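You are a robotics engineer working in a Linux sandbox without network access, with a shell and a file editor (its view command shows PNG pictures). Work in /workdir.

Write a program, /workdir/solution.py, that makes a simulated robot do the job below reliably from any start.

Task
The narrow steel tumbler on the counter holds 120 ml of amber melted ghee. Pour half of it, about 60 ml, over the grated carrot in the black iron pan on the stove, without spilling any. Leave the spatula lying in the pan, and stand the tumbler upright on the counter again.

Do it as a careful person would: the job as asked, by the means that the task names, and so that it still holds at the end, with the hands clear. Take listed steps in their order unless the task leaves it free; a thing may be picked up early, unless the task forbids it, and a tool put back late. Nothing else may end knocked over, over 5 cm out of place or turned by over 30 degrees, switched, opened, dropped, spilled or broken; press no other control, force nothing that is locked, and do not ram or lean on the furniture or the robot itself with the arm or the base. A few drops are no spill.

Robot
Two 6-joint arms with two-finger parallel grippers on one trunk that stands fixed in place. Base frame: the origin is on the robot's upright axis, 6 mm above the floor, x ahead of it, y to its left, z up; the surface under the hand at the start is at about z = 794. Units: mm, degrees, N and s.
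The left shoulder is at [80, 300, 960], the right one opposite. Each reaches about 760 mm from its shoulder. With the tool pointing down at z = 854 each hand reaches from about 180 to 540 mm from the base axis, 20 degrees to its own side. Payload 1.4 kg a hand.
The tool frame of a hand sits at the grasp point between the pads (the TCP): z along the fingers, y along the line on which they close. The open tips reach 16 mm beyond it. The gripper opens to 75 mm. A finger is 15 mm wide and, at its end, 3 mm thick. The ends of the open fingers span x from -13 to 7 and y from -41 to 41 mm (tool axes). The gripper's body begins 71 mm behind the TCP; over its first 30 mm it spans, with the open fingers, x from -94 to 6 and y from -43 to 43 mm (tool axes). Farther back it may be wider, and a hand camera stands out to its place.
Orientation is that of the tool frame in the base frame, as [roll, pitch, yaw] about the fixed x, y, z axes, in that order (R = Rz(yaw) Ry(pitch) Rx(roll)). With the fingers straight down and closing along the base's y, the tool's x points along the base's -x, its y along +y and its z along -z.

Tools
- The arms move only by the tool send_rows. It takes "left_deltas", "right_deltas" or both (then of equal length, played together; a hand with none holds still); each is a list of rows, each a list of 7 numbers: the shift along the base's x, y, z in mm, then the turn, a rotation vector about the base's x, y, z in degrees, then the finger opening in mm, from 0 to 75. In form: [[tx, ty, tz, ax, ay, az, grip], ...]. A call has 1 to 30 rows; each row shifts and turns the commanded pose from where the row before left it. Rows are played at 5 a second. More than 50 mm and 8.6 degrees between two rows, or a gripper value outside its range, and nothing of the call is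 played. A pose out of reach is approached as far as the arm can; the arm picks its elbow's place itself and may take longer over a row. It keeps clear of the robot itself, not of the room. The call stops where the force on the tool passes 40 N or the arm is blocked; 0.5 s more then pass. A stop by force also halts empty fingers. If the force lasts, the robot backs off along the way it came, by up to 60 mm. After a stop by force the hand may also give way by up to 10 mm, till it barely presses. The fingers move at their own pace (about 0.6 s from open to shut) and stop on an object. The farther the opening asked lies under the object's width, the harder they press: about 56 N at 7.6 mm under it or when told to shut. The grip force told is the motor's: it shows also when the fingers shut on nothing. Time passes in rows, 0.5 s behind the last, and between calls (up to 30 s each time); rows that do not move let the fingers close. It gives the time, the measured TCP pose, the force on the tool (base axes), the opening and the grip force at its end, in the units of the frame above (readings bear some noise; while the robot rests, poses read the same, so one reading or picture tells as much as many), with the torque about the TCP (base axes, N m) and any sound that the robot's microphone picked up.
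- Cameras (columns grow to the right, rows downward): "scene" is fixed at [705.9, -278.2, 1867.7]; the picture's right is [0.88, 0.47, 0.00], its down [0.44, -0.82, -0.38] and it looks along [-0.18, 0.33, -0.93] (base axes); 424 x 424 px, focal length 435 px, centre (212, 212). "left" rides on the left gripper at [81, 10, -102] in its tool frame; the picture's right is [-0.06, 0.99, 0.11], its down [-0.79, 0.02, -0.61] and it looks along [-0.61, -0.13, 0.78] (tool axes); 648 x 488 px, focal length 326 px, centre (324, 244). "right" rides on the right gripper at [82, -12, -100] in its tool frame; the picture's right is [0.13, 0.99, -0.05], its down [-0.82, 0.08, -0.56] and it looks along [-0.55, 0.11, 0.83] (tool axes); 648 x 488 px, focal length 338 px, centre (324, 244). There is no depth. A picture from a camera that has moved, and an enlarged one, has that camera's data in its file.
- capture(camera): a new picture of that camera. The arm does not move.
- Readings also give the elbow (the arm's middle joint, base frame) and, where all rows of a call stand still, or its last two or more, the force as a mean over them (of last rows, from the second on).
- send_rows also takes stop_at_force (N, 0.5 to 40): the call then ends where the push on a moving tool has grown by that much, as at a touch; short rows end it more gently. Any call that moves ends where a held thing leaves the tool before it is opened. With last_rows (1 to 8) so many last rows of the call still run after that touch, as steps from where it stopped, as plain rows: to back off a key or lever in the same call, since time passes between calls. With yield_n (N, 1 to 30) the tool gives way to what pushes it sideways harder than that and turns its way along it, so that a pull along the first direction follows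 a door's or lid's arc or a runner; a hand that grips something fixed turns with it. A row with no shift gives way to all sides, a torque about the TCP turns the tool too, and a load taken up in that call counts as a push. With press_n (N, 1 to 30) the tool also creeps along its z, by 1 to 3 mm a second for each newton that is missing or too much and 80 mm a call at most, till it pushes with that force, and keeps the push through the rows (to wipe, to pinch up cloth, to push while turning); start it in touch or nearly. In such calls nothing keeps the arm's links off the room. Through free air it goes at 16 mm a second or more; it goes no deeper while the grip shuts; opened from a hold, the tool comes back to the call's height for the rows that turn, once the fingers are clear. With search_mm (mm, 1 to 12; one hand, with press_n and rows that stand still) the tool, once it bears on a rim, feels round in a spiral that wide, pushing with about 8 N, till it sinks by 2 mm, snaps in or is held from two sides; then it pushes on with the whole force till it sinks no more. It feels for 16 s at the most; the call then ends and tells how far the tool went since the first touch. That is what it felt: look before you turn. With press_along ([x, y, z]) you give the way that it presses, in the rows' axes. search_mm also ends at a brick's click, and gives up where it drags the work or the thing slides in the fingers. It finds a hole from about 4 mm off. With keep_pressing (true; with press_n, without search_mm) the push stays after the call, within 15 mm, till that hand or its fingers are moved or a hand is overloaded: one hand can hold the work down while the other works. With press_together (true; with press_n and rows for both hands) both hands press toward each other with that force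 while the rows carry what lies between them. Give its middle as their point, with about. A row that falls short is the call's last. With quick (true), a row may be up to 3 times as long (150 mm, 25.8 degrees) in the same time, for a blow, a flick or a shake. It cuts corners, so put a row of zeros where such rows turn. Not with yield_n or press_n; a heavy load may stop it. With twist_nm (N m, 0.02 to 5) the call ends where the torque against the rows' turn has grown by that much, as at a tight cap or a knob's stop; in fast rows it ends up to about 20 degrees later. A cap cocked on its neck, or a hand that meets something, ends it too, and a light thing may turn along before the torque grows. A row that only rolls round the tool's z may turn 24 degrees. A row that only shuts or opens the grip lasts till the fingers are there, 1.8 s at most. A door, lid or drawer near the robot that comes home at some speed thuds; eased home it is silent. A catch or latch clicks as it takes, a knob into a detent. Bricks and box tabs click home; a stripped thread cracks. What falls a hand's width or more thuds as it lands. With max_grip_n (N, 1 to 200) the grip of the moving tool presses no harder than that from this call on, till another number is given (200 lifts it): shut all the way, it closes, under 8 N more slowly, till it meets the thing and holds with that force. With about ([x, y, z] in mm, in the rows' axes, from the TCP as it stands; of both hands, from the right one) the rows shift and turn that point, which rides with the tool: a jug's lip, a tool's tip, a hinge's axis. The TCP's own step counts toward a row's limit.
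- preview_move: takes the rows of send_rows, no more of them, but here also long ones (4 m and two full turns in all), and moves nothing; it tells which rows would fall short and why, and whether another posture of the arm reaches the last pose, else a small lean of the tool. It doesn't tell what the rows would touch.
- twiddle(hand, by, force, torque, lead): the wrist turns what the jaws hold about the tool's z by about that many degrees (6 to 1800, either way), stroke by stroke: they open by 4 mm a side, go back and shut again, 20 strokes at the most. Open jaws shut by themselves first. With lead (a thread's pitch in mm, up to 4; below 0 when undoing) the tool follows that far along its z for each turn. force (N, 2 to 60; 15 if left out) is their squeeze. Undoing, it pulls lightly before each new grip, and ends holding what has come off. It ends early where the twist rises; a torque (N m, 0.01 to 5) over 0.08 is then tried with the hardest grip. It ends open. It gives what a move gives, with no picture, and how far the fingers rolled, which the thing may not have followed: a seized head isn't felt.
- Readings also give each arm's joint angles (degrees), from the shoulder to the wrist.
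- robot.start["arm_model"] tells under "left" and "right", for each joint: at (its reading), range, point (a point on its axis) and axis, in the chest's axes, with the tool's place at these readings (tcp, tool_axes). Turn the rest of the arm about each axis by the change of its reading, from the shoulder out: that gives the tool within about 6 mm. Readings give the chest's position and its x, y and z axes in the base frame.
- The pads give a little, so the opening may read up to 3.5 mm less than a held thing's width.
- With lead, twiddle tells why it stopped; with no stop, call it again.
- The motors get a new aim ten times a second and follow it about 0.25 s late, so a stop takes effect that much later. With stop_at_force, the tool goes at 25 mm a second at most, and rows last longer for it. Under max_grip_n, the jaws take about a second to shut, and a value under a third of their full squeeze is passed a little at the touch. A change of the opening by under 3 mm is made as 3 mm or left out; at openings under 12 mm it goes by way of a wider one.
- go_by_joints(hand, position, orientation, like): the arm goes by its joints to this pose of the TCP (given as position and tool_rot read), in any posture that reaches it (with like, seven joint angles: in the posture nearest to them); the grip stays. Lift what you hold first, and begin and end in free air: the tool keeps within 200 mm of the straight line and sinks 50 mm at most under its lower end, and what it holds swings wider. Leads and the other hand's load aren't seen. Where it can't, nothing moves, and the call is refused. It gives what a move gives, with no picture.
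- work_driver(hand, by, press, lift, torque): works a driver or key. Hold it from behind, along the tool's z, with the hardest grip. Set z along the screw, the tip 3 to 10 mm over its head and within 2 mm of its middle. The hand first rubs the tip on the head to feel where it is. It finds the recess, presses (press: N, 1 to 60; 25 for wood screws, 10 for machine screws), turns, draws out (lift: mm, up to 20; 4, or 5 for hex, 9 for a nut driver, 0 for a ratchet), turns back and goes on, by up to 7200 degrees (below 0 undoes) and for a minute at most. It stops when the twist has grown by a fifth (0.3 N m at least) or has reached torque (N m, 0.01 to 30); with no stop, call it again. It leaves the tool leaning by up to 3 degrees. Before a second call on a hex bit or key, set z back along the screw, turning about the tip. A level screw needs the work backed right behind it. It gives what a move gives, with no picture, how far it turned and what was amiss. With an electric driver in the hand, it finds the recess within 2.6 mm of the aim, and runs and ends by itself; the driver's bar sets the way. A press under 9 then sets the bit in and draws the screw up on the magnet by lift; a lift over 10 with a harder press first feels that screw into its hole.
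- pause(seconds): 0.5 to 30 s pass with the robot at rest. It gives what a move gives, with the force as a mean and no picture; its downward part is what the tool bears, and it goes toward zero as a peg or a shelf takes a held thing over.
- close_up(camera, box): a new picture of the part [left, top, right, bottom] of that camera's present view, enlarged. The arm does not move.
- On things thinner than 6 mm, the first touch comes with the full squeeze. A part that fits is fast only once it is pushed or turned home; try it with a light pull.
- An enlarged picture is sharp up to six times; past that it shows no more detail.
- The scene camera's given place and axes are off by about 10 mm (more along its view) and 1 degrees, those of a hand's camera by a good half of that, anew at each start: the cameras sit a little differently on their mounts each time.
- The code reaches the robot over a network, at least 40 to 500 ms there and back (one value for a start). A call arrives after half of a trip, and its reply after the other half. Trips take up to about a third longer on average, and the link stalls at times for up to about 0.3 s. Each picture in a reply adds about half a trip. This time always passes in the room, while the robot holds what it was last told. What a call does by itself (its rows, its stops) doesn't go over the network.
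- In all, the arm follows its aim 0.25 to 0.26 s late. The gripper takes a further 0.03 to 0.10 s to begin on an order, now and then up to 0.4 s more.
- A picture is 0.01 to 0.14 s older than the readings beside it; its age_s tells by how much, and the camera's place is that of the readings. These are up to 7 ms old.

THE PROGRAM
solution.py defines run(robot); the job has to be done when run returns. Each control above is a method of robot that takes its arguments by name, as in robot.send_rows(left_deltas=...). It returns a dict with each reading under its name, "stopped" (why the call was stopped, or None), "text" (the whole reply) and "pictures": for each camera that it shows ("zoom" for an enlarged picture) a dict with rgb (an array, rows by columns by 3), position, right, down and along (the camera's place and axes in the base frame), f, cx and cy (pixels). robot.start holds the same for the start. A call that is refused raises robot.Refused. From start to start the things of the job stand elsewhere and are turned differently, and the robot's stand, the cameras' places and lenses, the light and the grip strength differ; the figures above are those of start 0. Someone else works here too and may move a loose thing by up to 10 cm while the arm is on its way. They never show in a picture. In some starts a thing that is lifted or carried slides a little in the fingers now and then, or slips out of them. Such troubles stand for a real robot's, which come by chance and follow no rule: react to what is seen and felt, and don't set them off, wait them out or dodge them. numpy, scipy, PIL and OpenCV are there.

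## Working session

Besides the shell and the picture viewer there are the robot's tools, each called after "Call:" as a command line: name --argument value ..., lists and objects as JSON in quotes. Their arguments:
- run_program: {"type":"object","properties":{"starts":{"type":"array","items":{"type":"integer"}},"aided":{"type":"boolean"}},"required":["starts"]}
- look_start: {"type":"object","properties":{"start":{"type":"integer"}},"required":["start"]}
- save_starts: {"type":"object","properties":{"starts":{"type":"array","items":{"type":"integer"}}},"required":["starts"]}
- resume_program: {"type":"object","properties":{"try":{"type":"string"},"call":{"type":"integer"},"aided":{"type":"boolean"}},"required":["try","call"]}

Start 0 reads:
time: 0.0
left_position: [396.8, 300.6, 884.7]
left_tool_rot: [-179.6, 0.1, -179.9]
left_wrist_force: [-0.1, 0.5, -0.7]
left_moment: [0.04, -0.05, -0.04]
left_finger_gap: 74.9
left_grip_force: 0.1
left_joint angles: [-0.3, 26.7, 0.0, 93.4, 59.9, 89.6, -0.2]
left_elbow: [197.9, 300.9, 1196.1]
right_position: [396.4, -301.5, 884.1]
right_tool_rot: [179.7, -0.1, 179.9]
right_wrist_force: [0.4, -0.3, -0.8]
right_moment: [-0.02, -0.02, -0.01]
right_finger_gap: 74.9
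right_grip_force: 0.0
right_joint angles: [-0.4, 26.8, 0.0, 93.4, 59.9, 89.7, -0.3]
right_elbow: [198.9, -301.0, 1196.0]
chest position: [0.2, 0.2, 960.0]
chest axes: [[1.0, 0.0, 0.0], [0.0, 1.0, 0.0], [0.0, 0.0, 1.0]]
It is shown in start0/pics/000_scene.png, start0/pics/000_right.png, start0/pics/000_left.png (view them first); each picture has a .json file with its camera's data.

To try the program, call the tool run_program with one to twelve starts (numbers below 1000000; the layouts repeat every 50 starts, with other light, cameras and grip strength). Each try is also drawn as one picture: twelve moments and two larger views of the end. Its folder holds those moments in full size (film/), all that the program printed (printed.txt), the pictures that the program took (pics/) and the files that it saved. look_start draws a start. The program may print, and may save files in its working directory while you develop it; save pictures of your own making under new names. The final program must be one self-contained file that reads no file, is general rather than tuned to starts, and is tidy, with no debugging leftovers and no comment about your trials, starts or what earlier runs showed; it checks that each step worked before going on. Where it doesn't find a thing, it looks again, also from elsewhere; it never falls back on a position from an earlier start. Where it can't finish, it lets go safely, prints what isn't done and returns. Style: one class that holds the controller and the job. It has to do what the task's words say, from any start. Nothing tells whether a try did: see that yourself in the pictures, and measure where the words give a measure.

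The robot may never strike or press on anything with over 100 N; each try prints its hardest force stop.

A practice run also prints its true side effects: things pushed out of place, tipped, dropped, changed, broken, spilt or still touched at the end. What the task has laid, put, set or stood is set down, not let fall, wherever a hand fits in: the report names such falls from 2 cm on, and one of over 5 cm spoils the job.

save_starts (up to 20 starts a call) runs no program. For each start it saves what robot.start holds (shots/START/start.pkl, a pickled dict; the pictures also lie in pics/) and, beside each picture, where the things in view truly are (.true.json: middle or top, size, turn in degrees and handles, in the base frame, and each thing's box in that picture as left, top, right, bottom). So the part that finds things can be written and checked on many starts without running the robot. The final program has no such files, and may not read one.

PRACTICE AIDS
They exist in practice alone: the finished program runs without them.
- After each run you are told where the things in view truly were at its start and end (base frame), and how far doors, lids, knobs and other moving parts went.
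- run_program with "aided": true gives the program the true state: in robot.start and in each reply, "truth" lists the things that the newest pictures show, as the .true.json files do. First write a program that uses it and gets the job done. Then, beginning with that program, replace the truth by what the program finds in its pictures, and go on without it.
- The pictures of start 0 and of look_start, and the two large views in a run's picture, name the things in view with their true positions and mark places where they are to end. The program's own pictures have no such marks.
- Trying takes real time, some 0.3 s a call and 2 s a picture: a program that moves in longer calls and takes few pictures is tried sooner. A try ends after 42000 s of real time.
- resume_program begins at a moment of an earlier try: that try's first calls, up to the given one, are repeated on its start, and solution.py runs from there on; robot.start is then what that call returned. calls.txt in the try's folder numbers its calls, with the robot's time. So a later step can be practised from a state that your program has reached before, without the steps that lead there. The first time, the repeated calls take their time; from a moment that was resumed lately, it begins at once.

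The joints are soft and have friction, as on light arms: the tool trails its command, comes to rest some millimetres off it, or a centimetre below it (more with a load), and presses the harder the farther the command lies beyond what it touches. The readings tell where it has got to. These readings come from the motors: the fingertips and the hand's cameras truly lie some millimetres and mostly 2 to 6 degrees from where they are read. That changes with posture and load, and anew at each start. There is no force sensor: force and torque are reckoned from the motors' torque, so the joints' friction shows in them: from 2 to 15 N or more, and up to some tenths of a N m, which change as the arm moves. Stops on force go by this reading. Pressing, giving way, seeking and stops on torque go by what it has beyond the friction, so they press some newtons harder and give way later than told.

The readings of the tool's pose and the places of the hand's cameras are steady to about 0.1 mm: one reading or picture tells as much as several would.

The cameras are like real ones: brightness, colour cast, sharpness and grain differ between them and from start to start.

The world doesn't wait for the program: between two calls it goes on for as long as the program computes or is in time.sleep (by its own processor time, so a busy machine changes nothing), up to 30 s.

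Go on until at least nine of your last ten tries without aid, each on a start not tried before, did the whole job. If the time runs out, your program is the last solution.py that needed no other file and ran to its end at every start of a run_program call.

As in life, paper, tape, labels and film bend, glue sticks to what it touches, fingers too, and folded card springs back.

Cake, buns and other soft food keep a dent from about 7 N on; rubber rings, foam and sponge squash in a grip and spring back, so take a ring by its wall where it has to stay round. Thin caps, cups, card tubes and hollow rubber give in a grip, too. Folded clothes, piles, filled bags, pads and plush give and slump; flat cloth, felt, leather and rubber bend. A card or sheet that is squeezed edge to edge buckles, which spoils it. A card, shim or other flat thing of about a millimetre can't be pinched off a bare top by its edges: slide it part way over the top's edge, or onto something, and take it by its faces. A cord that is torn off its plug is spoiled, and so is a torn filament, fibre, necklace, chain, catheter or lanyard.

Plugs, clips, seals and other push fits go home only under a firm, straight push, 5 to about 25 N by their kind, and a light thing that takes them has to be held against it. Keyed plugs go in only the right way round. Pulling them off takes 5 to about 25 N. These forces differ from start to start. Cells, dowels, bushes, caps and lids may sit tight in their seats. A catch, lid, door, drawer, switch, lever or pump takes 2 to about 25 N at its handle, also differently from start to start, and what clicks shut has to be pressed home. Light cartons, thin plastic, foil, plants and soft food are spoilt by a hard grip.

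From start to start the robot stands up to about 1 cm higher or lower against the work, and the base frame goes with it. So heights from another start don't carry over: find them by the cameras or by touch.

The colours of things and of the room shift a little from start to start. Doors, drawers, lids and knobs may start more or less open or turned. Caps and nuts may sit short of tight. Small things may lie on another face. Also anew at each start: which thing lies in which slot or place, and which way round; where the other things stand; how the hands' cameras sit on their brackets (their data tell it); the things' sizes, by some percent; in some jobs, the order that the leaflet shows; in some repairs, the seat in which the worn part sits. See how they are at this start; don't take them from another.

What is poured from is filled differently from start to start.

```bash
cd /workdir; ls -laR . | head -50; cat start0/pics/*.json; nproc; free -g; python3 -V
```

```text
.:
total 16
drwxr-xr-x  4 agent agent 4096 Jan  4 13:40 .
drwxr-xr-x 22 root  root  4096 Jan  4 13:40 ..
drwxr-xr-x  2 agent agent 4096 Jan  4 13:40 pics
drwxr-xr-x  3 agent agent 4096 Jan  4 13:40 start0

./pics:
total 8
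drwxr-xr-x 2 agent agent 4096 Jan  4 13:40 .
drwxr-xr-x 4 agent agent 4096 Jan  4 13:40 ..

./start0:
total 12
drwxr-xr-x 3 agent agent 4096 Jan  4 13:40 .
drwxr-xr-x 4 agent agent 4096 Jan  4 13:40 ..
drwxr-xr-x 2 agent agent 4096 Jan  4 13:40 pics

./start0/pics:
total 1068
drwxr-xr-x 2 agent agent   4096 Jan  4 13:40 .
drwxr-xr-x 3 agent agent   4096 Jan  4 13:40 ..
-rw-r--r-- 1 agent agent    195 Jan  1  1970 000_left.json
-rw-r--r-- 1 agent agent 419950 Jan  1  1970 000_left.png
-rw-r--r-- 1 agent agent    195 Jan  1  1970 000_right.json
-rw-r--r-- 1 agent agent 355733 Jan  1  1970 000_right.png
-rw-r--r-- 1 agent agent    195 Jan  1  1970 000_scene.json
-rw-r--r-- 1 agent agent 292372 Jan  1  1970 000_scene.png
{"position": [316.5, 310.2, 985.7], "right": [0.0595, 0.9911, -0.1189], "down": [0.7905, 0.0259, 0.6119], "along": [0.6094, -0.1304, -0.782], "f": 326.2, "cx": 324.0, "cy": 244.0, "age_s": 0.094}{"position": [313.8, -312.7, 983.8], "right": [-0.1303, 0.9901, 0.0524], "down": [0.8254, 0.079, 0.5591], "along": [0.5493, 0.1161, -0.8275], "f": 338.4, "cx": 324.0, "cy": 244.0, "age_s": 0.111}{"position": [705.9, -278.2, 1867.7], "right": [0.8816, 0.4719, 0.0], "down": [0.4369, -0.8162, -0.378], "along": [-0.1784, 0.3332, -0.9258], "f": 434.6, "cx": 212.0, "cy": 212.0, "age_s": 0.081}2
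               total        used        free      shared  buff/cache   available
Mem:               3           0           3           0           0           3
Swap:              0           0           0
Python 3.13.15
```

View /workdir/start0/pics/000_scene.png

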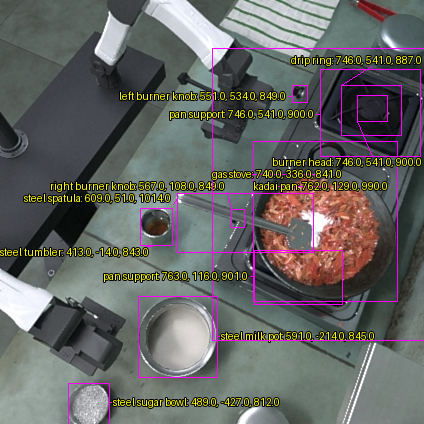

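View /workdir/start0/pics/000_right.png

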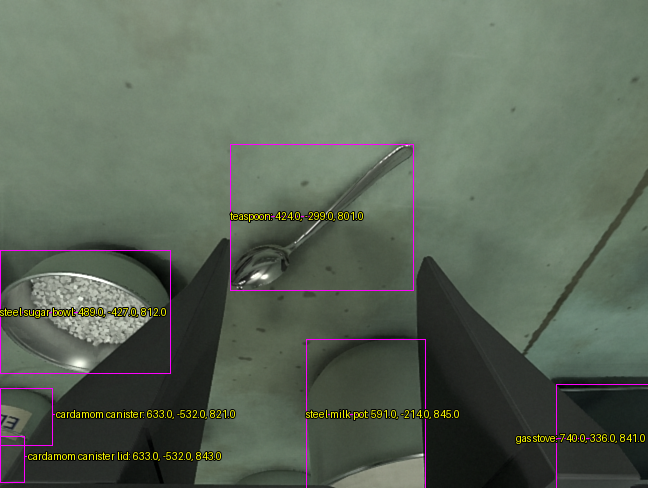

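View /workdir/start0/pics/000_left.png

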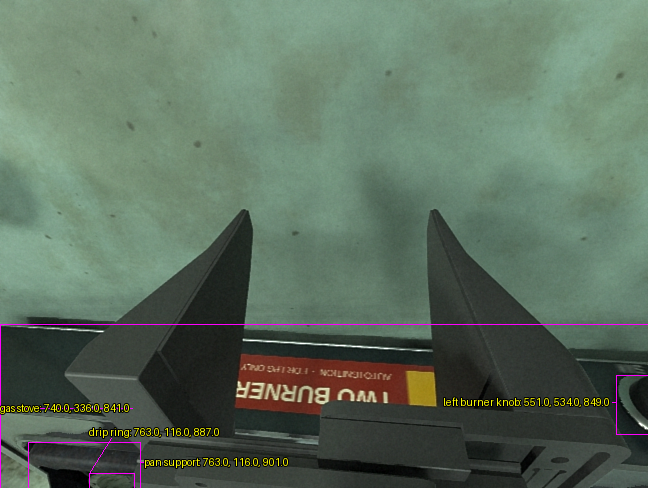

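Call:
save_starts --starts '[0,1,2,3,4,5,6,7,8,9,10,11,12,13,14,15,16,17,18,19]'

```text
shots/0: start.pkl, pics/000_scene.true.json, pics/000_right.true.json, pics/000_left.true.json
shots/1: start.pkl, pics/000_scene.true.json, pics/000_right.true.json, pics/000_left.true.json
shots/2: start.pkl, pics/000_scene.true.json, pics/000_right.true.json, pics/000_left.true.json
shots/3: start.pkl, pics/000_scene.true.json, pics/000_right.true.json, pics/000_left.true.json
shots/4: start.pkl, pics/000_scene.true.json, pics/000_right.true.json, pics/000_left.true.json
shots/5: start.pkl, pics/000_scene.true.json, pics/000_right.true.json, pics/000_left.true.json
shots/6: start.pkl, pics/000_scene.true.json, pics/000_right.true.json, pics/000_left.true.json
shots/7: start.pkl, pics/000_scene.true.json, pics/000_right.true.json, pics/000_left.true.json
shots/8: start.pkl, pics/000_scene.true.json, pics/000_right.true.json, pics/000_left.true.json
shots/9: start.pkl, pics/000_scene.true.json, pics/000_right.true.json, pics/000_left.true.json
shots/10: start.pkl, pics/000_scene.true.json, pics/000_right.true.json, pics/000_left.true.json
shots/11: start.pkl, pics/000_scene.true.json, pics/000_right.true.json, pics/000_left.true.json
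shots/12: start.pkl, pics/000_scene.true.json, pics/000_right.true.json, pics/000_left.true.json
shots/13: start.pkl, pics/000_scene.true.json, pics/000_right.true.json, pics/000_left.true.json
shots/14: start.pkl, pics/000_scene.true.json, pics/000_right.true.json, pics/000_left.true.json
shots/15: start.pkl, pics/000_scene.true.json, pics/000_right.true.json, pics/000_left.true.json
shots/16: start.pkl, pics/000_scene.true.json, pics/000_right.true.json, pics/000_left.true.json
shots/17: start.pkl, pics/000_scene.true.json, pics/000_right.true.json, pics/000_left.true.json
shots/18: start.pkl, pics/000_scene.true.json, pics/000_right.true.json, pics/000_left.true.json
shots/19: start.pkl, pics/000_scene.true.json, pics/000_right.true.json, pics/000_left.true.json
```

```bash
cd /workdir; ls shots/0 shots/0/pics; cat shots/0/pics/000_scene.true.json; echo; python3 -c "
import pickle
d=pickle.load(open('shots/0/start.pkl','rb'))
for k,v in d.items():
    if k=='pictures':
        for c,p in v.items(): print(c,{a:(b if a!='rgb' else b.shape) for a,b in p.items()})
    else: print(k,repr(v))
"; pip list 2>/dev/null
```

```text
shots/0:
pics
start.pkl

shots/0/pics:
000_left.json
000_left.png
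000_left.true.json
000_right.json
000_right.png
000_right.true.json
000_scene.json
000_scene.png
000_scene.true.json
{"time_s": 0.0, "things": [{"name": "steel tumbler", "centre": [413.0, -14.0, 843.0], "size": [74.0, 72.0, 98.0], "yaw": -109.0, "tilt": 0, "foot_top_z": [793.0, 892.0], "box": [140, 208, 172, 245]}, {"name": "kadai pan", "centre": [762.0, 129.0, 990.0], "size": [331.0, 303.0, 140.0], "yaw": -88.0, "tilt": 2, "foot_top_z": [911.0, 1068.0], "box": [253, 141, 397, 301]}, {"name": "teaspoon", "centre": [424.0, -299.0, 801.0], "size": [140.0, 29.0, 14.0], "yaw": -43.0, "tilt": 0, "foot_top_z": [793.0, 808.0], "handles": [[409.0, -286.0, 800.0]]}, {"name": "steel sugar bowl", "centre": [489.0, -427.0, 812.0], "size": [86.0, 84.0, 36.0], "yaw": -88.0, "tilt": 0, "foot_top_z": [793.0, 830.0], "box": [68, 383, 109, 424]}, {"name": "steel milk pot", "centre": [591.0, -214.0, 845.0], "size": [166.0, 162.0, 103.0], "yaw": -143.0, "tilt": 0, "foot_top_z": [793.0, 896.0], "box": [138, 296, 217, 377]}, {"name": "right burner knob", "centre": [567.0, 108.0, 849.0], "handles": [[553.0, 108.0, 849.0]], "moves": "turns", "axis": [-1.0, -0.04, 0.05], "pivot": [578.0, 109.0, 848.0], "now": 0.0, "shut_open": [0.0, 180.0], "box": [231, 209, 244, 227]}, {"name": "left burner knob", "centre": [551.0, 534.0, 849.0], "handles": [[537.0, 533.0, 849.0]], "moves": "turns", "axis": [-1.0, -0.04, 0.05], "pivot": [562.0, 534.0, 848.0], "now": 0.0, "shut_open": [0.0, 180.0], "box": [292, 85, 307, 102]}, {"name": "cardamom canister lid", "centre": [633.0, -532.0, 843.0], "size": [63.0, 63.0, 23.0], "yaw": -88.0, "tilt": 0, "foot_top_z": [832.0, 855.0]}, {"name": "cardamom canister", "centre": [633.0, -532.0, 821.0], "size": [56.0, 56.0, 55.0], "yaw": -88.0, "tilt": 0, "foot_top_z": [793.0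, 849.0]}, {"name": "gas stove", "centre": [740.0, 336.0, 841.0], "size": [747.0, 342.0, 96.0], "yaw": -88.0, "tilt": 0, "foot_top_z": [793.0, 889.0], "box": [212, 48, 424, 340]}, {"name": "steel spatula", "centre": [609.0, 51.0, 1014.0], "size": [298.0, 70.0, 3.0], "yaw": 13.0, "tilt": 9, "foot_top_z": [988.0, 1039.0], "box": [177, 193, 313, 252]}, {"name": "pan support", "centre": [763.0, 116.0, 901.0], "size": [210.0, 218.0, 44.0], "yaw": -88.0, "tilt": 0, "foot_top_z": [879.0, 924.0], "box": [254, 250, 342, 304]}, {"name": "drip ring", "centre": [763.0, 116.0, 887.0], "size": [159.0, 159.0, 14.0], "yaw": -88.0, "tilt": 0, "foot_top_z": [879.0, 894.0]}, {"name": "drip ring", "centre": [746.0, 541.0, 887.0], "size": [159.0, 159.0, 14.0], "yaw": -88.0, "tilt": 0, "foot_top_z": [879.0, 894.0], "box": [341, 85, 401, 135]}, {"name": "pan support", "centre": [746.0, 541.0, 900.0], "size": [210.0, 218.0, 41.0], "yaw": -88.0, "tilt": 0, "foot_top_z": [879.0, 920.0], "box": [320, 69, 420, 156]}, {"name": "burner head", "centre": [746.0, 541.0, 900.0], "size": [80.0, 80.0, 21.0], "yaw": -88.0, "tilt": 0, "foot_top_z": [889.0, 910.0], "box": [357, 95, 387, 121]}]}
stopped None
text 'time: 0.0\nleft_position: [396.8, 300.6, 884.7]\nleft_tool_rot: [-179.6, 0.1, -179.9]\nleft_wrist_force: [-0.1, 0.5, -0.7]\nleft_moment: [0.04, -0.05, -0.04]\nleft_finger_gap: 74.9\nleft_grip_force: 0.1\nleft_joint angles: [-0.3, 26.7, 0.0, 93.4, 59.9, 89.6, -0.2]\nleft_elbow: [197.9, 300.9, 1196.1]\nright_position: [396.4, -301.5, 884.1]\nright_tool_rot: [179.7, -0.1, 179.9]\nright_wrist_force: [0.4, -0.3, -0.8]\nright_moment: [-0.02, -0.02, -0.01]\nright_finger_gap: 74.9\nright_grip_force: 0.0\nright_joint angles: [-0.4, 26.8, 0.0, 93.4, 59.9, 89.7, -0.3]\nright_elbow: [198.9, -301.0, 1196.0]\nchest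 position: [0.2, 0.2, 960.0]\nchest axes: [[1.0, 0.0, 0.0], [0.0, 1.0, 0.0], [0.0, 0.0, 1.0]]'
time 0.0
left_position [396.8, 300.6, 884.7]
left_tool_rot [-179.6, 0.1, -179.9]
left_wrist_force [-0.1, 0.5, -0.7]
left_moment [0.04, -0.05, -0.04]
left_finger_gap 74.9
left_grip_force 0.1
left_joint angles [-0.3, 26.7, 0.0, 93.4, 59.9, 89.6, -0.2]
left_elbow [197.9, 300.9, 1196.1]
right_position [396.4, -301.5, 884.1]
right_tool_rot [179.7, -0.1, 179.9]
right_wrist_force [0.4, -0.3, -0.8]
right_moment [-0.02, -0.02, -0.01]
right_finger_gap 74.9
right_grip_force 0.0
right_joint angles [-0.4, 26.8, 0.0, 93.4, 59.9, 89.7, -0.3]
right_elbow [198.9, -301.0, 1196.0]
chest position [0.2, 0.2, 960.0]
chest axes [[1.0, 0.0, 0.0], [0.0, 1.0, 0.0], [0.0, 0.0, 1.0]]
scene {'position': array([ 705.9, -278.2, 1867.7]), 'right': array([0.8816, 0.4719, 0.    ]), 'down': array([ 0.4369, -0.8162, -0.378 ]), 'along': array([-0.1784,  0.3332, -0.9258]), 'f': 434.6, 'cx': 212.0, 'cy': 212.0, 'age_s': 0.081, 'rgb': (424, 424, 3)}
right {'position': array([ 313.8, -312.7,  983.8]), 'right': array([-0.1303,  0.9901,  0.0524]), 'down': array([0.8254, 0.079 , 0.5591]), 'along': array([ 0.5493,  0.1161, -0.8275]), 'f': 338.4, 'cx': 324.0, 'cy': 244.0, 'age_s': 0.111, 'rgb': (488, 648, 3)}
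left {'position': array([316.5, 310.2, 985.7]), 'right': array([ 0.0595,  0.9911, -0.1189]), 'down': array([0.7905, 0.0259, 0.6119]), 'along': array([ 0.6094, -0.1304, -0.782 ]), 'f': 326.2, 'cx': 324.0, 'cy': 244.0, 'age_s': 0.094, 'rgb': (488, 648, 3)}
arm_model {'left': {'at': [-0.29, 26.67, 0.0, 93.38, 59.88, 89.57, -0.24], 'range': [[-148.0, 173.0], [-88.0, 118.0], [0.0, 0.0], [2.0, 175.0], [-88.0, 88.0], [2.0, 178.0], [-118.0, 118.0]], 'point': [[60.0, 300.0, -40.9], [80.0, 300.1, 0.0], [80.0, 300.1, 0.0], [198.5, 300.7, 235.9], [440.6, 301.9, 165.2], [480.2, 302.1, 91.2], [440.7, 301.6, 55.9]], 'axis': [[0.0, 0.0, -1.0], [-0.005, 1.0, 0.0], [0.0, 0.0, 0.0], [-0.005, 1.0, 0.0], [-0.005, 1.0, 0.0], [1.0, 0.005, 0.0012], [-0.0012, 0.0075, 1.0]], 'slides': [False, False, False, False, False, False, False], 'tcp': [396.9, 300.6, -75.2], 'tool_axes': [[-1.0, -0.0009, -0.0012], [-0.0009, 1.0, -0.0075], [0.0012, -0.0075, -1.0]]}, 'right': {'at': [-0.36, 26.81, 0.0, 93.37, 59.94, 89.72, -0.29], 'range': [[-148.0, 173.0], [-88.0, 118.0], [0.0, 0.0], [2.0, 175.0], [-88.0, 88.0], [2.0, 178.0], [-118.0, 118.0]], 'point': [[60.0, -300.0, -40.9], [80.0, -300.1, 0.0], [80.0, -300.1, 0.0], [199.1, -300.8, 235.6], [441.0, -302.3, 164.3], [480.4, -302.6, 90.2], [440.8, -302.2, 55.0]], 'axis': [[0.0, 0.0, 1.0], [0.0062, 1.0, 0.0], [0.0, 0.0, 0.0], [0.0062, 1.0, 0.0], [0.0062, 1.0, 0.0], [-1.0, 0.0062, 0.0022], [-0.0021, 0.0049, -1.0]], 'slides': [False, False, False, False, False, False, False], 'tcp': [396.5, -301.5, -75.9], 'tool_axes': [[-1.0, 0.0011, 0.0021], [0.0011, 1.0, 0.0049], [-0.0021, 0.0049, -1.0]]}}
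```

```bash
cd /workdir; mkdir -p dev; cat > dev/mont.py <<'E'
import pickle,sys,numpy as np,cv2
from PIL import Image
def mont(ids,out,cols=3,s=1.3):
    ims=[]
    for i in ids:
        d=pickle.load(open(f'shots/{i}/start.pkl','rb'))
        im=cv2.resize(np.array(d['pictures']['scene']['rgb'],np.uint8),None,fx=s,fy=s,interpolation=cv2.INTER_CUBIC)
        cv2.putText(im,str(i),(5,25),0,0.9,(255,255,0),2)
        ims.append(im)
    while len(ims)%cols: ims.append(ims[0]*0)
    Image.fromarray(np.vstack([np.hstack(ims[k:k+cols]) for k in range(0,len(ims),cols)])).save(out)
if __name__=='__main__':
    mont(range(0,9),'dev/m0.png'); mont(range(9,20),'dev/m1.png',4,1.1)
E
python3 dev/mont.py
```

```text
(no output)
```

View /workdir/dev/m0.png

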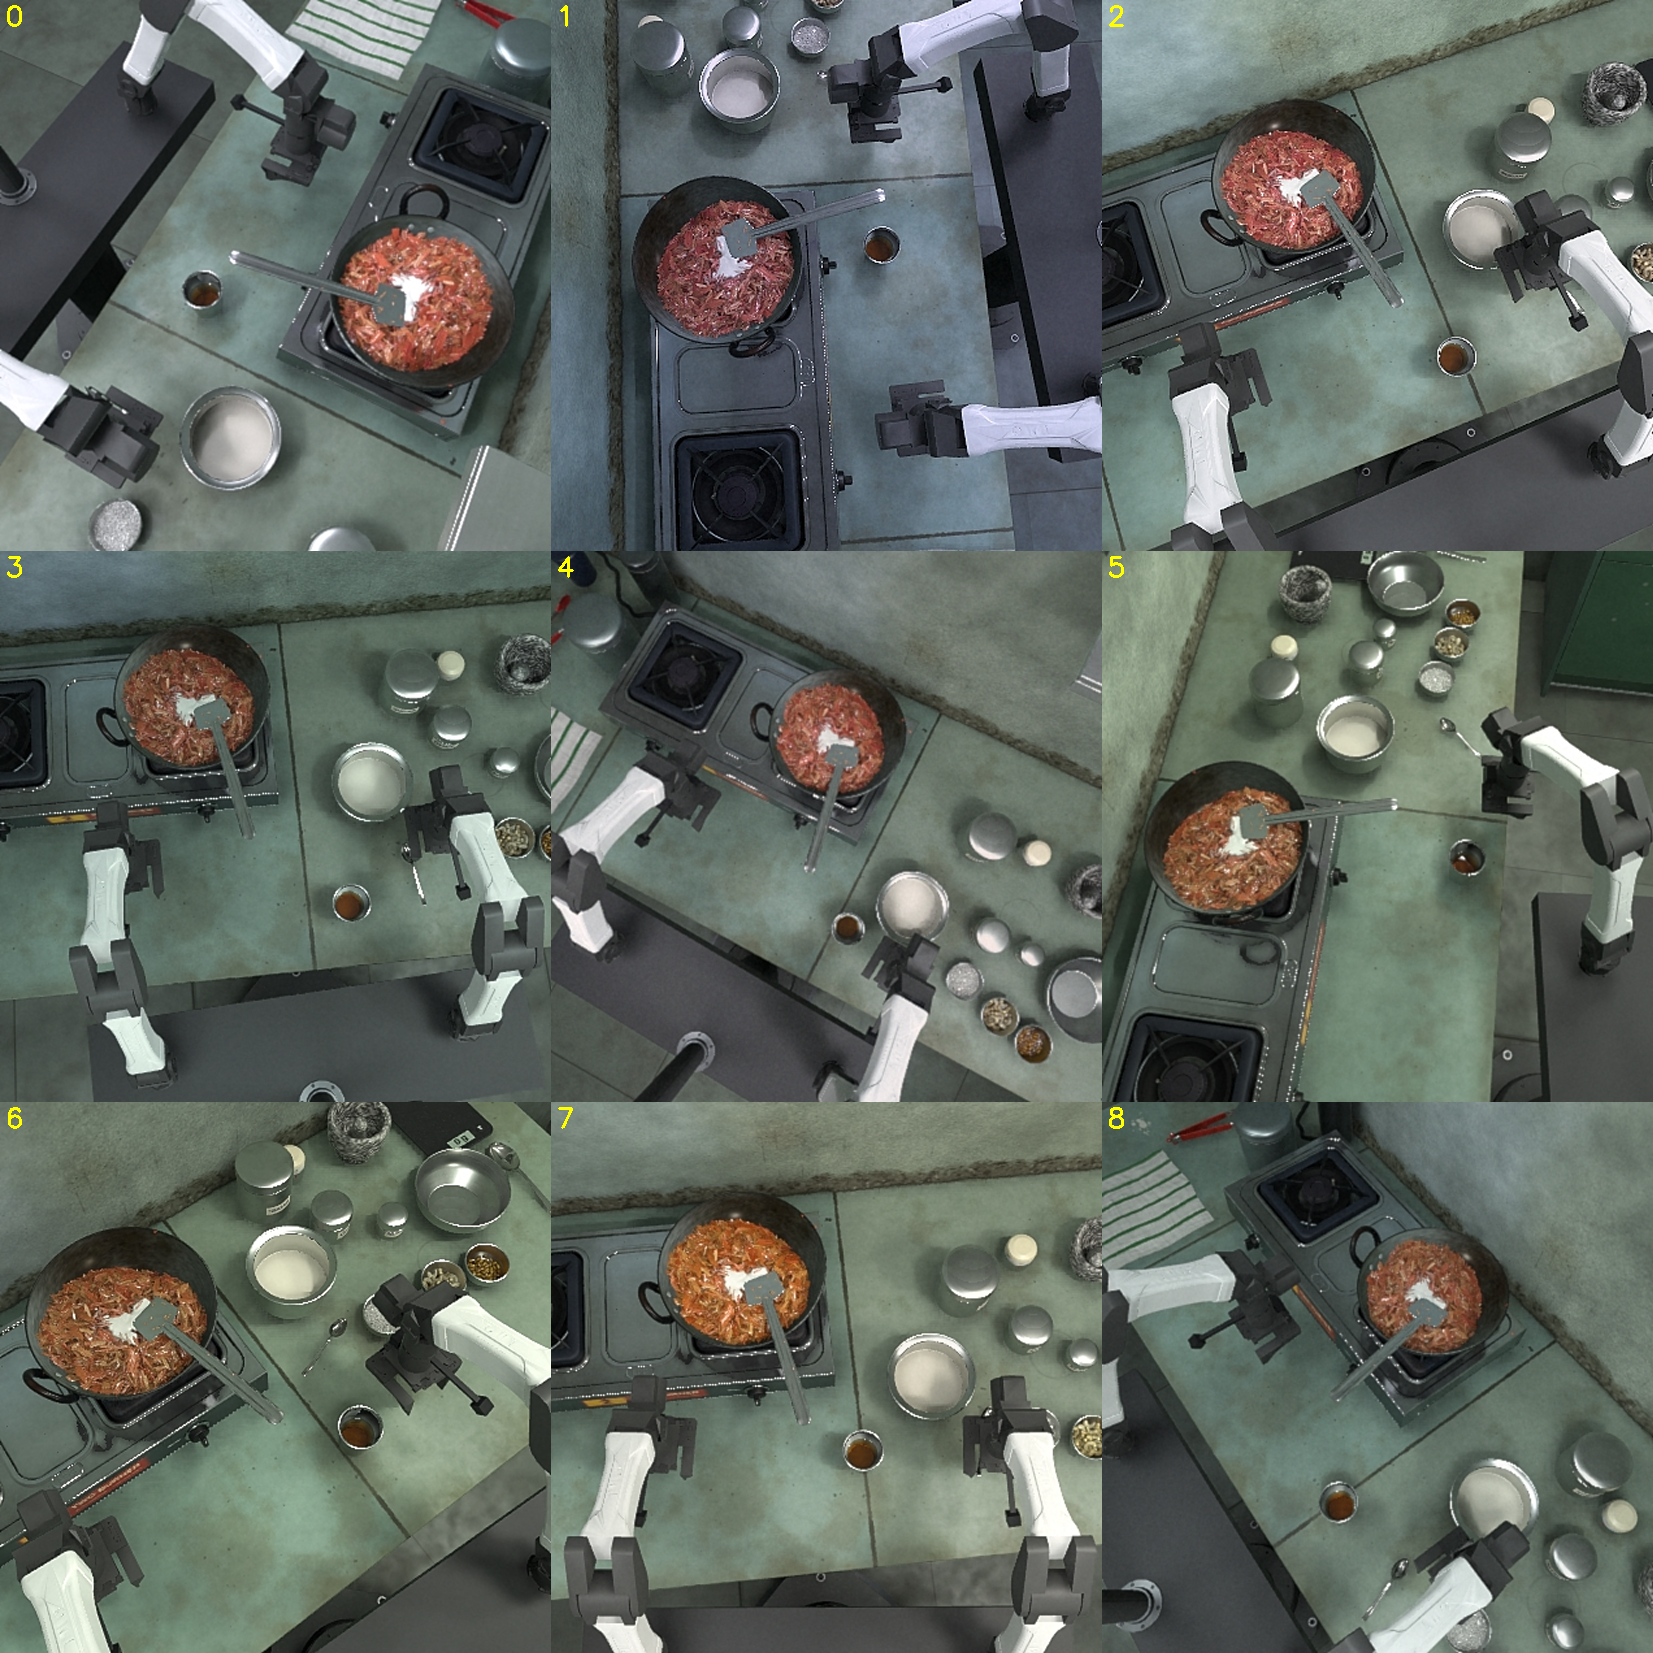

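View /workdir/dev/m1.png

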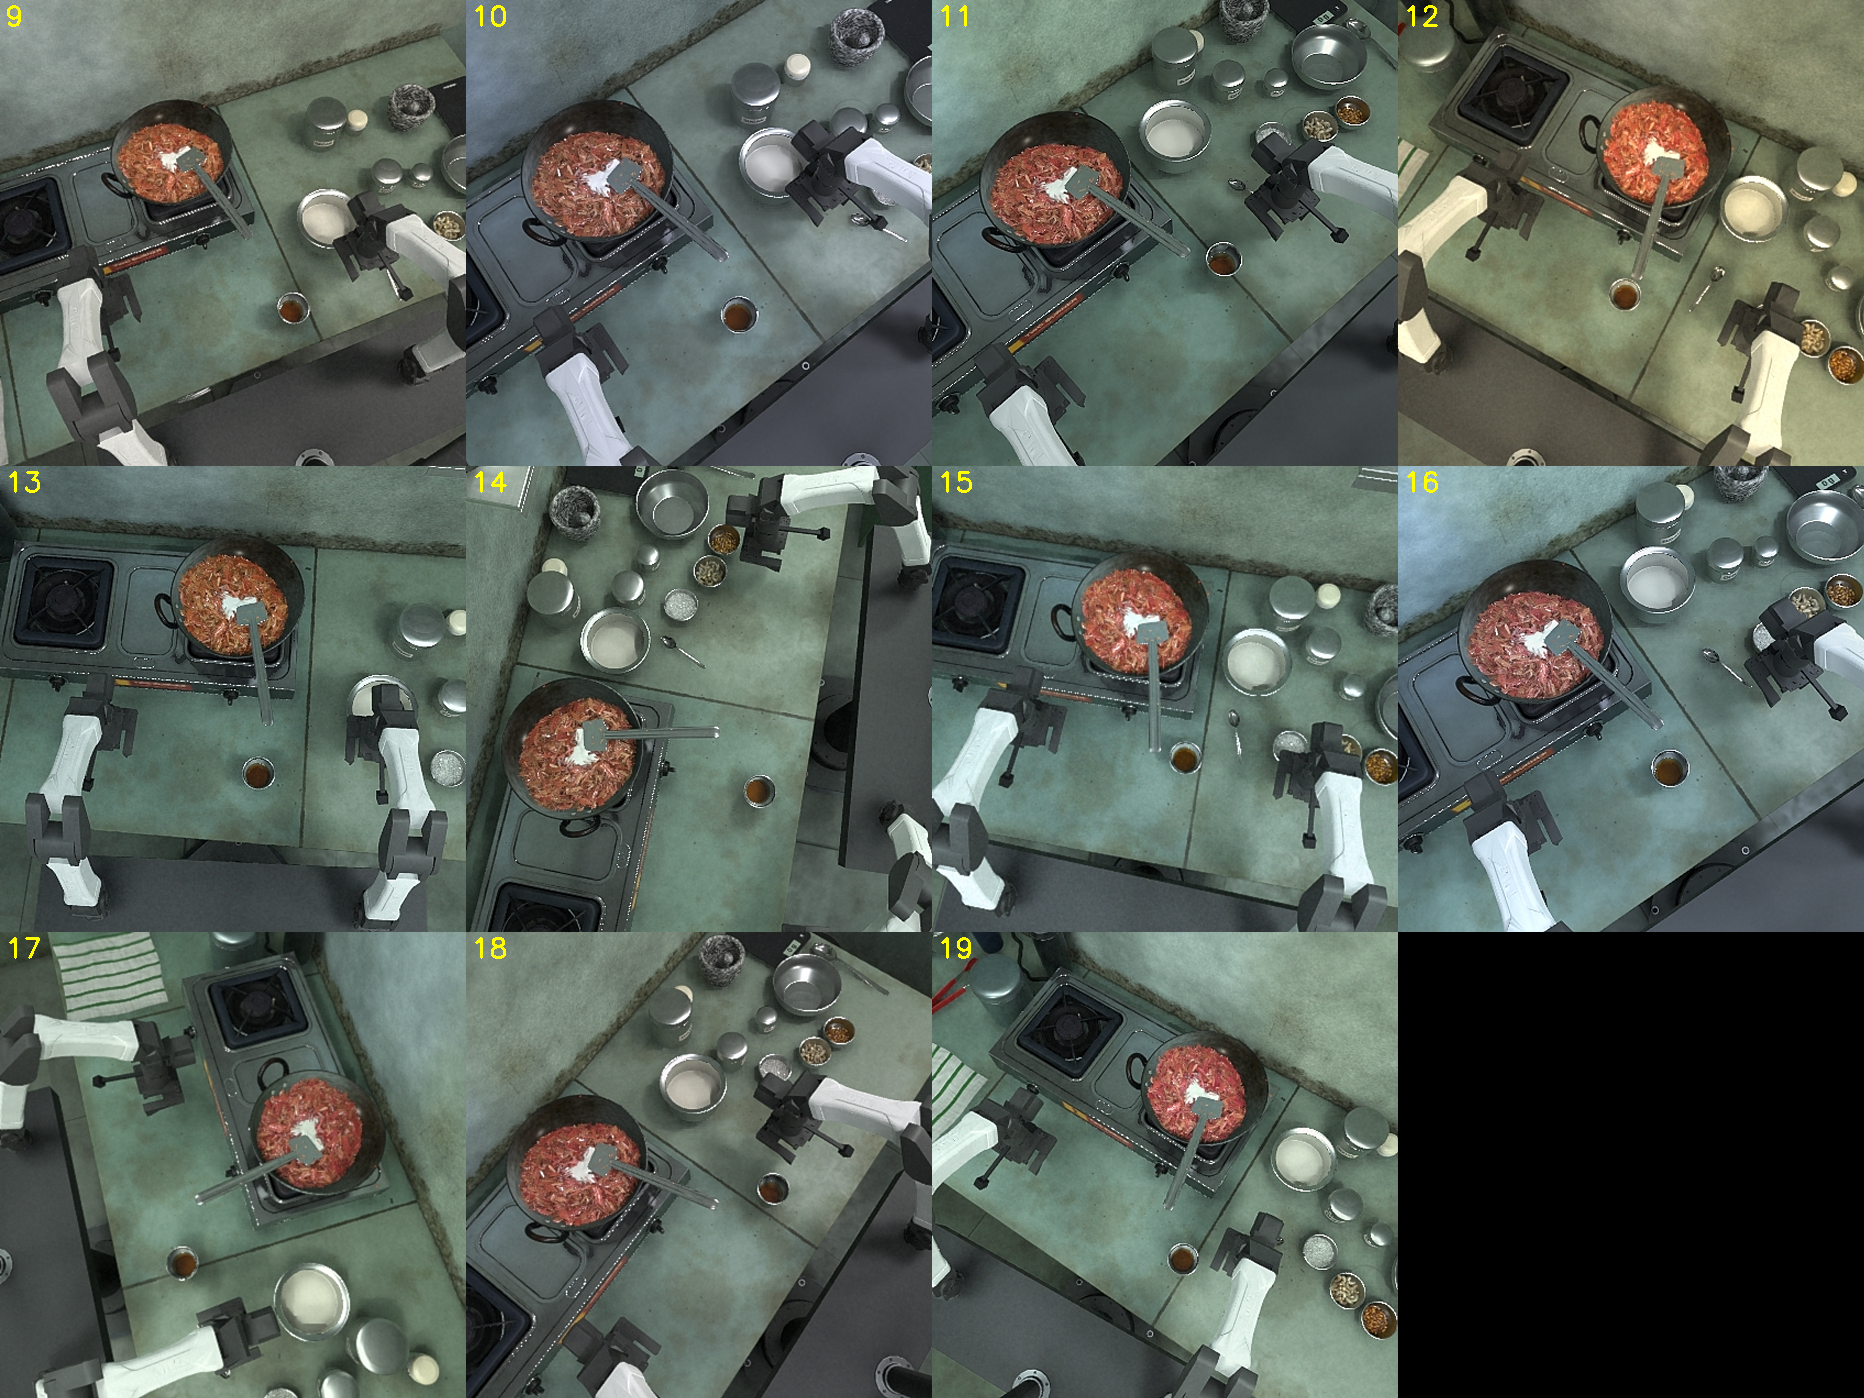

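Call:
save_starts --starts '[20,21,22,23,24,25,26,27,28,29,30,31,32,33,34,35,36,37,38,39]'

```text
shots/20: start.pkl, pics/000_scene.true.json, pics/000_right.true.json, pics/000_left.true.json
shots/21: start.pkl, pics/000_scene.true.json, pics/000_right.true.json, pics/000_left.true.json
shots/22: start.pkl, pics/000_scene.true.json, pics/000_right.true.json, pics/000_left.true.json
shots/23: start.pkl, pics/000_scene.true.json, pics/000_right.true.json, pics/000_left.true.json
shots/24: start.pkl, pics/000_scene.true.json, pics/000_right.true.json, pics/000_left.true.json
shots/25: start.pkl, pics/000_scene.true.json, pics/000_right.true.json, pics/000_left.true.json
shots/26: start.pkl, pics/000_scene.true.json, pics/000_right.true.json, pics/000_left.true.json
shots/27: start.pkl, pics/000_scene.true.json, pics/000_right.true.json, pics/000_left.true.json
shots/28: start.pkl, pics/000_scene.true.json, pics/000_right.true.json, pics/000_left.true.json
shots/29: start.pkl, pics/000_scene.true.json, pics/000_right.true.json, pics/000_left.true.json
shots/30: start.pkl, pics/000_scene.true.json, pics/000_right.true.json, pics/000_left.true.json
shots/31: start.pkl, pics/000_scene.true.json, pics/000_right.true.json, pics/000_left.true.json
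shots/32: start.pkl, pics/000_scene.true.json, pics/000_right.true.json, pics/000_left.true.json
shots/33: start.pkl, pics/000_scene.true.json, pics/000_right.true.json, pics/000_left.true.json
shots/34: start.pkl, pics/000_scene.true.json, pics/000_right.true.json, pics/000_left.true.json
shots/35: start.pkl, pics/000_scene.true.json, pics/000_right.true.json, pics/000_left.true.json
shots/36: start.pkl, pics/000_scene.true.json, pics/000_right.true.json, pics/000_left.true.json
shots/37: start.pkl, pics/000_scene.true.json, pics/000_right.true.json, pics/000_left.true.json
shots/38: start.pkl, pics/000_scene.true.json, pics/000_right.true.json, pics/000_left.true.json
shots/39: start.pkl, pics/000_scene.true.json, pics/000_right.true.json, pics/000_left.true.json
```

```bash
cd /workdir; cat > dev/tab.py <<'E'
import json,pickle,numpy as np,glob
for i in range(40):
    t=json.load(open(f'shots/{i}/pics/000_scene.true.json'))['things']
    d=pickle.load(open(f'shots/{i}/start.pkl','rb'))
    g={x['name']:x for x in t}
    T=g['steel tumbler'];P=g['kadai pan'];S=g['steel spatula'];M=g.get('steel milk pot',{});G=g['gas stove'];ts=g.get('teaspoon',{})
    I=lambda v:[int(a) for a in v] if v else None
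    print(i,'T',I(T['centre']),I(T['size']),I(T['foot_top_z']),'P',I(P['centre']),I(P['size']),P['tilt'],I(P['foot_top_z']),int(P['yaw']),'S',I(S['centre']),int(S['yaw']),I(S['foot_top_z']),'M',I(M.get('centre'))[:2],'G',int(G['yaw']),'sp',I(ts.get('centre')))
print()
for i in range(40):
    d=pickle.load(open(f'shots/{i}/start.pkl','rb'))
    p=d['pictures']
    print(i,d['left_position'],d['right_position'],p['scene']['position'],p['scene']['f'],p['scene']['rgb'].shape,p['left']['position'],p['left']['along'],p['left']['f'],p['left']['rgb'].shape)
E
python3 dev/tab.py; python3 -c "import cv2,scipy,numpy;print(cv2.__version__,scipy.__version__,numpy.__version__)"; python3 -c "import matplotlib"
```

```text
0 T [413, -14, 843] [74, 72, 98] [793, 892] P [762, 129, 990] [331, 303, 140] 2 [911, 1068] -88 S [609, 51, 1014] 13 [988, 1039] M [591, -214] G -88 sp [424, -299, 801]
1 T [451, -42, 847] [74, 72, 98] [798, 896] P [761, -23, 994] [331, 303, 140] 2 [915, 1072] -94 S [600, -83, 1018] 7 [992, 1044] M [691, -418] G -94 sp [454, -456, 805]
2 T [341, -109, 849] [74, 72, 98] [800, 898] P [754, 64, 996] [331, 303, 140] 2 [918, 1075] -91 S [596, -4, 1020] 10 [994, 1046] M [551, -264] G -91 sp [390, -392, 807]
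3 T [322, -116, 858] [74, 72, 98] [808, 907] P [754, 151, 1005] [331, 303, 140] 2 [926, 1083] -93 S [594, 87, 1029] 8 [1003, 1054] M [560, -199] G -93 sp [371, -270, 816]
4.12.0 1.16.1 2.3.5Traceback (most recent call last):
  File "/workdir/dev/tab.py", line 6, in <module>
    T=g['steel tumbler'];P=g['kadai pan'];S=g['steel spatula'];M=g.get('steel milk pot',{});G=g['gas stove'];ts=g.get('teaspoon',{})
                                            ~^^^^^^^^^^^^^^^^^
KeyError: 'steel spatula'
Traceback (most recent call last):
  File "<string>", line 1, in <module>
    import matplotlib
ModuleNotFoundError: No module named 'matplotlib'
```

```bash
cd /workdir; sed -i "s/S=g\['steel spatula'\]/S=g.get('steel spatula',dict(centre=None,yaw=0,foot_top_z=None))/" dev/tab.py; python3 dev/tab.py
```

```text
0 T [413, -14, 843] [74, 72, 98] [793, 892] P [762, 129, 990] [331, 303, 140] 2 [911, 1068] -88 S [609, 51, 1014] 13 [988, 1039] M [591, -214] G -88 sp [424, -299, 801]
1 T [451, -42, 847] [74, 72, 98] [798, 896] P [761, -23, 994] [331, 303, 140] 2 [915, 1072] -94 S [600, -83, 1018] 7 [992, 1044] M [691, -418] G -94 sp [454, -456, 805]
2 T [341, -109, 849] [74, 72, 98] [800, 898] P [754, 64, 996] [331, 303, 140] 2 [918, 1075] -91 S [596, -4, 1020] 10 [994, 1046] M [551, -264] G -91 sp [390, -392, 807]
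3 T [322, -116, 858] [74, 72, 98] [808, 907] P [754, 151, 1005] [331, 303, 140] 2 [926, 1083] -93 S [594, 87, 1029] 8 [1003, 1054] M [560, -199] G -93 sp [371, -270, 816]
4 T [368, -170, 849] [74, 72, 98] [799, 898] P [732, 77, 995] [331, 303, 140] 2 [917, 1074] -88 S None 0 None M [484, -278] G -88 sp [301, -381, 806]Traceback (most recent call last):
  File "/workdir/dev/tab.py", line 6, in <module>
    T=g['steel tumbler'];P=g['kadai pan'];S=g.get('steel spatula',dict(centre=None,yaw=0,foot_top_z=None));M=g.get('steel milk pot',{});G=g['gas stove'];ts=g.get('teaspoon',{})
                                                                                                                                          ~^^^^^^^^^^^^^
KeyError: 'gas stove'
```

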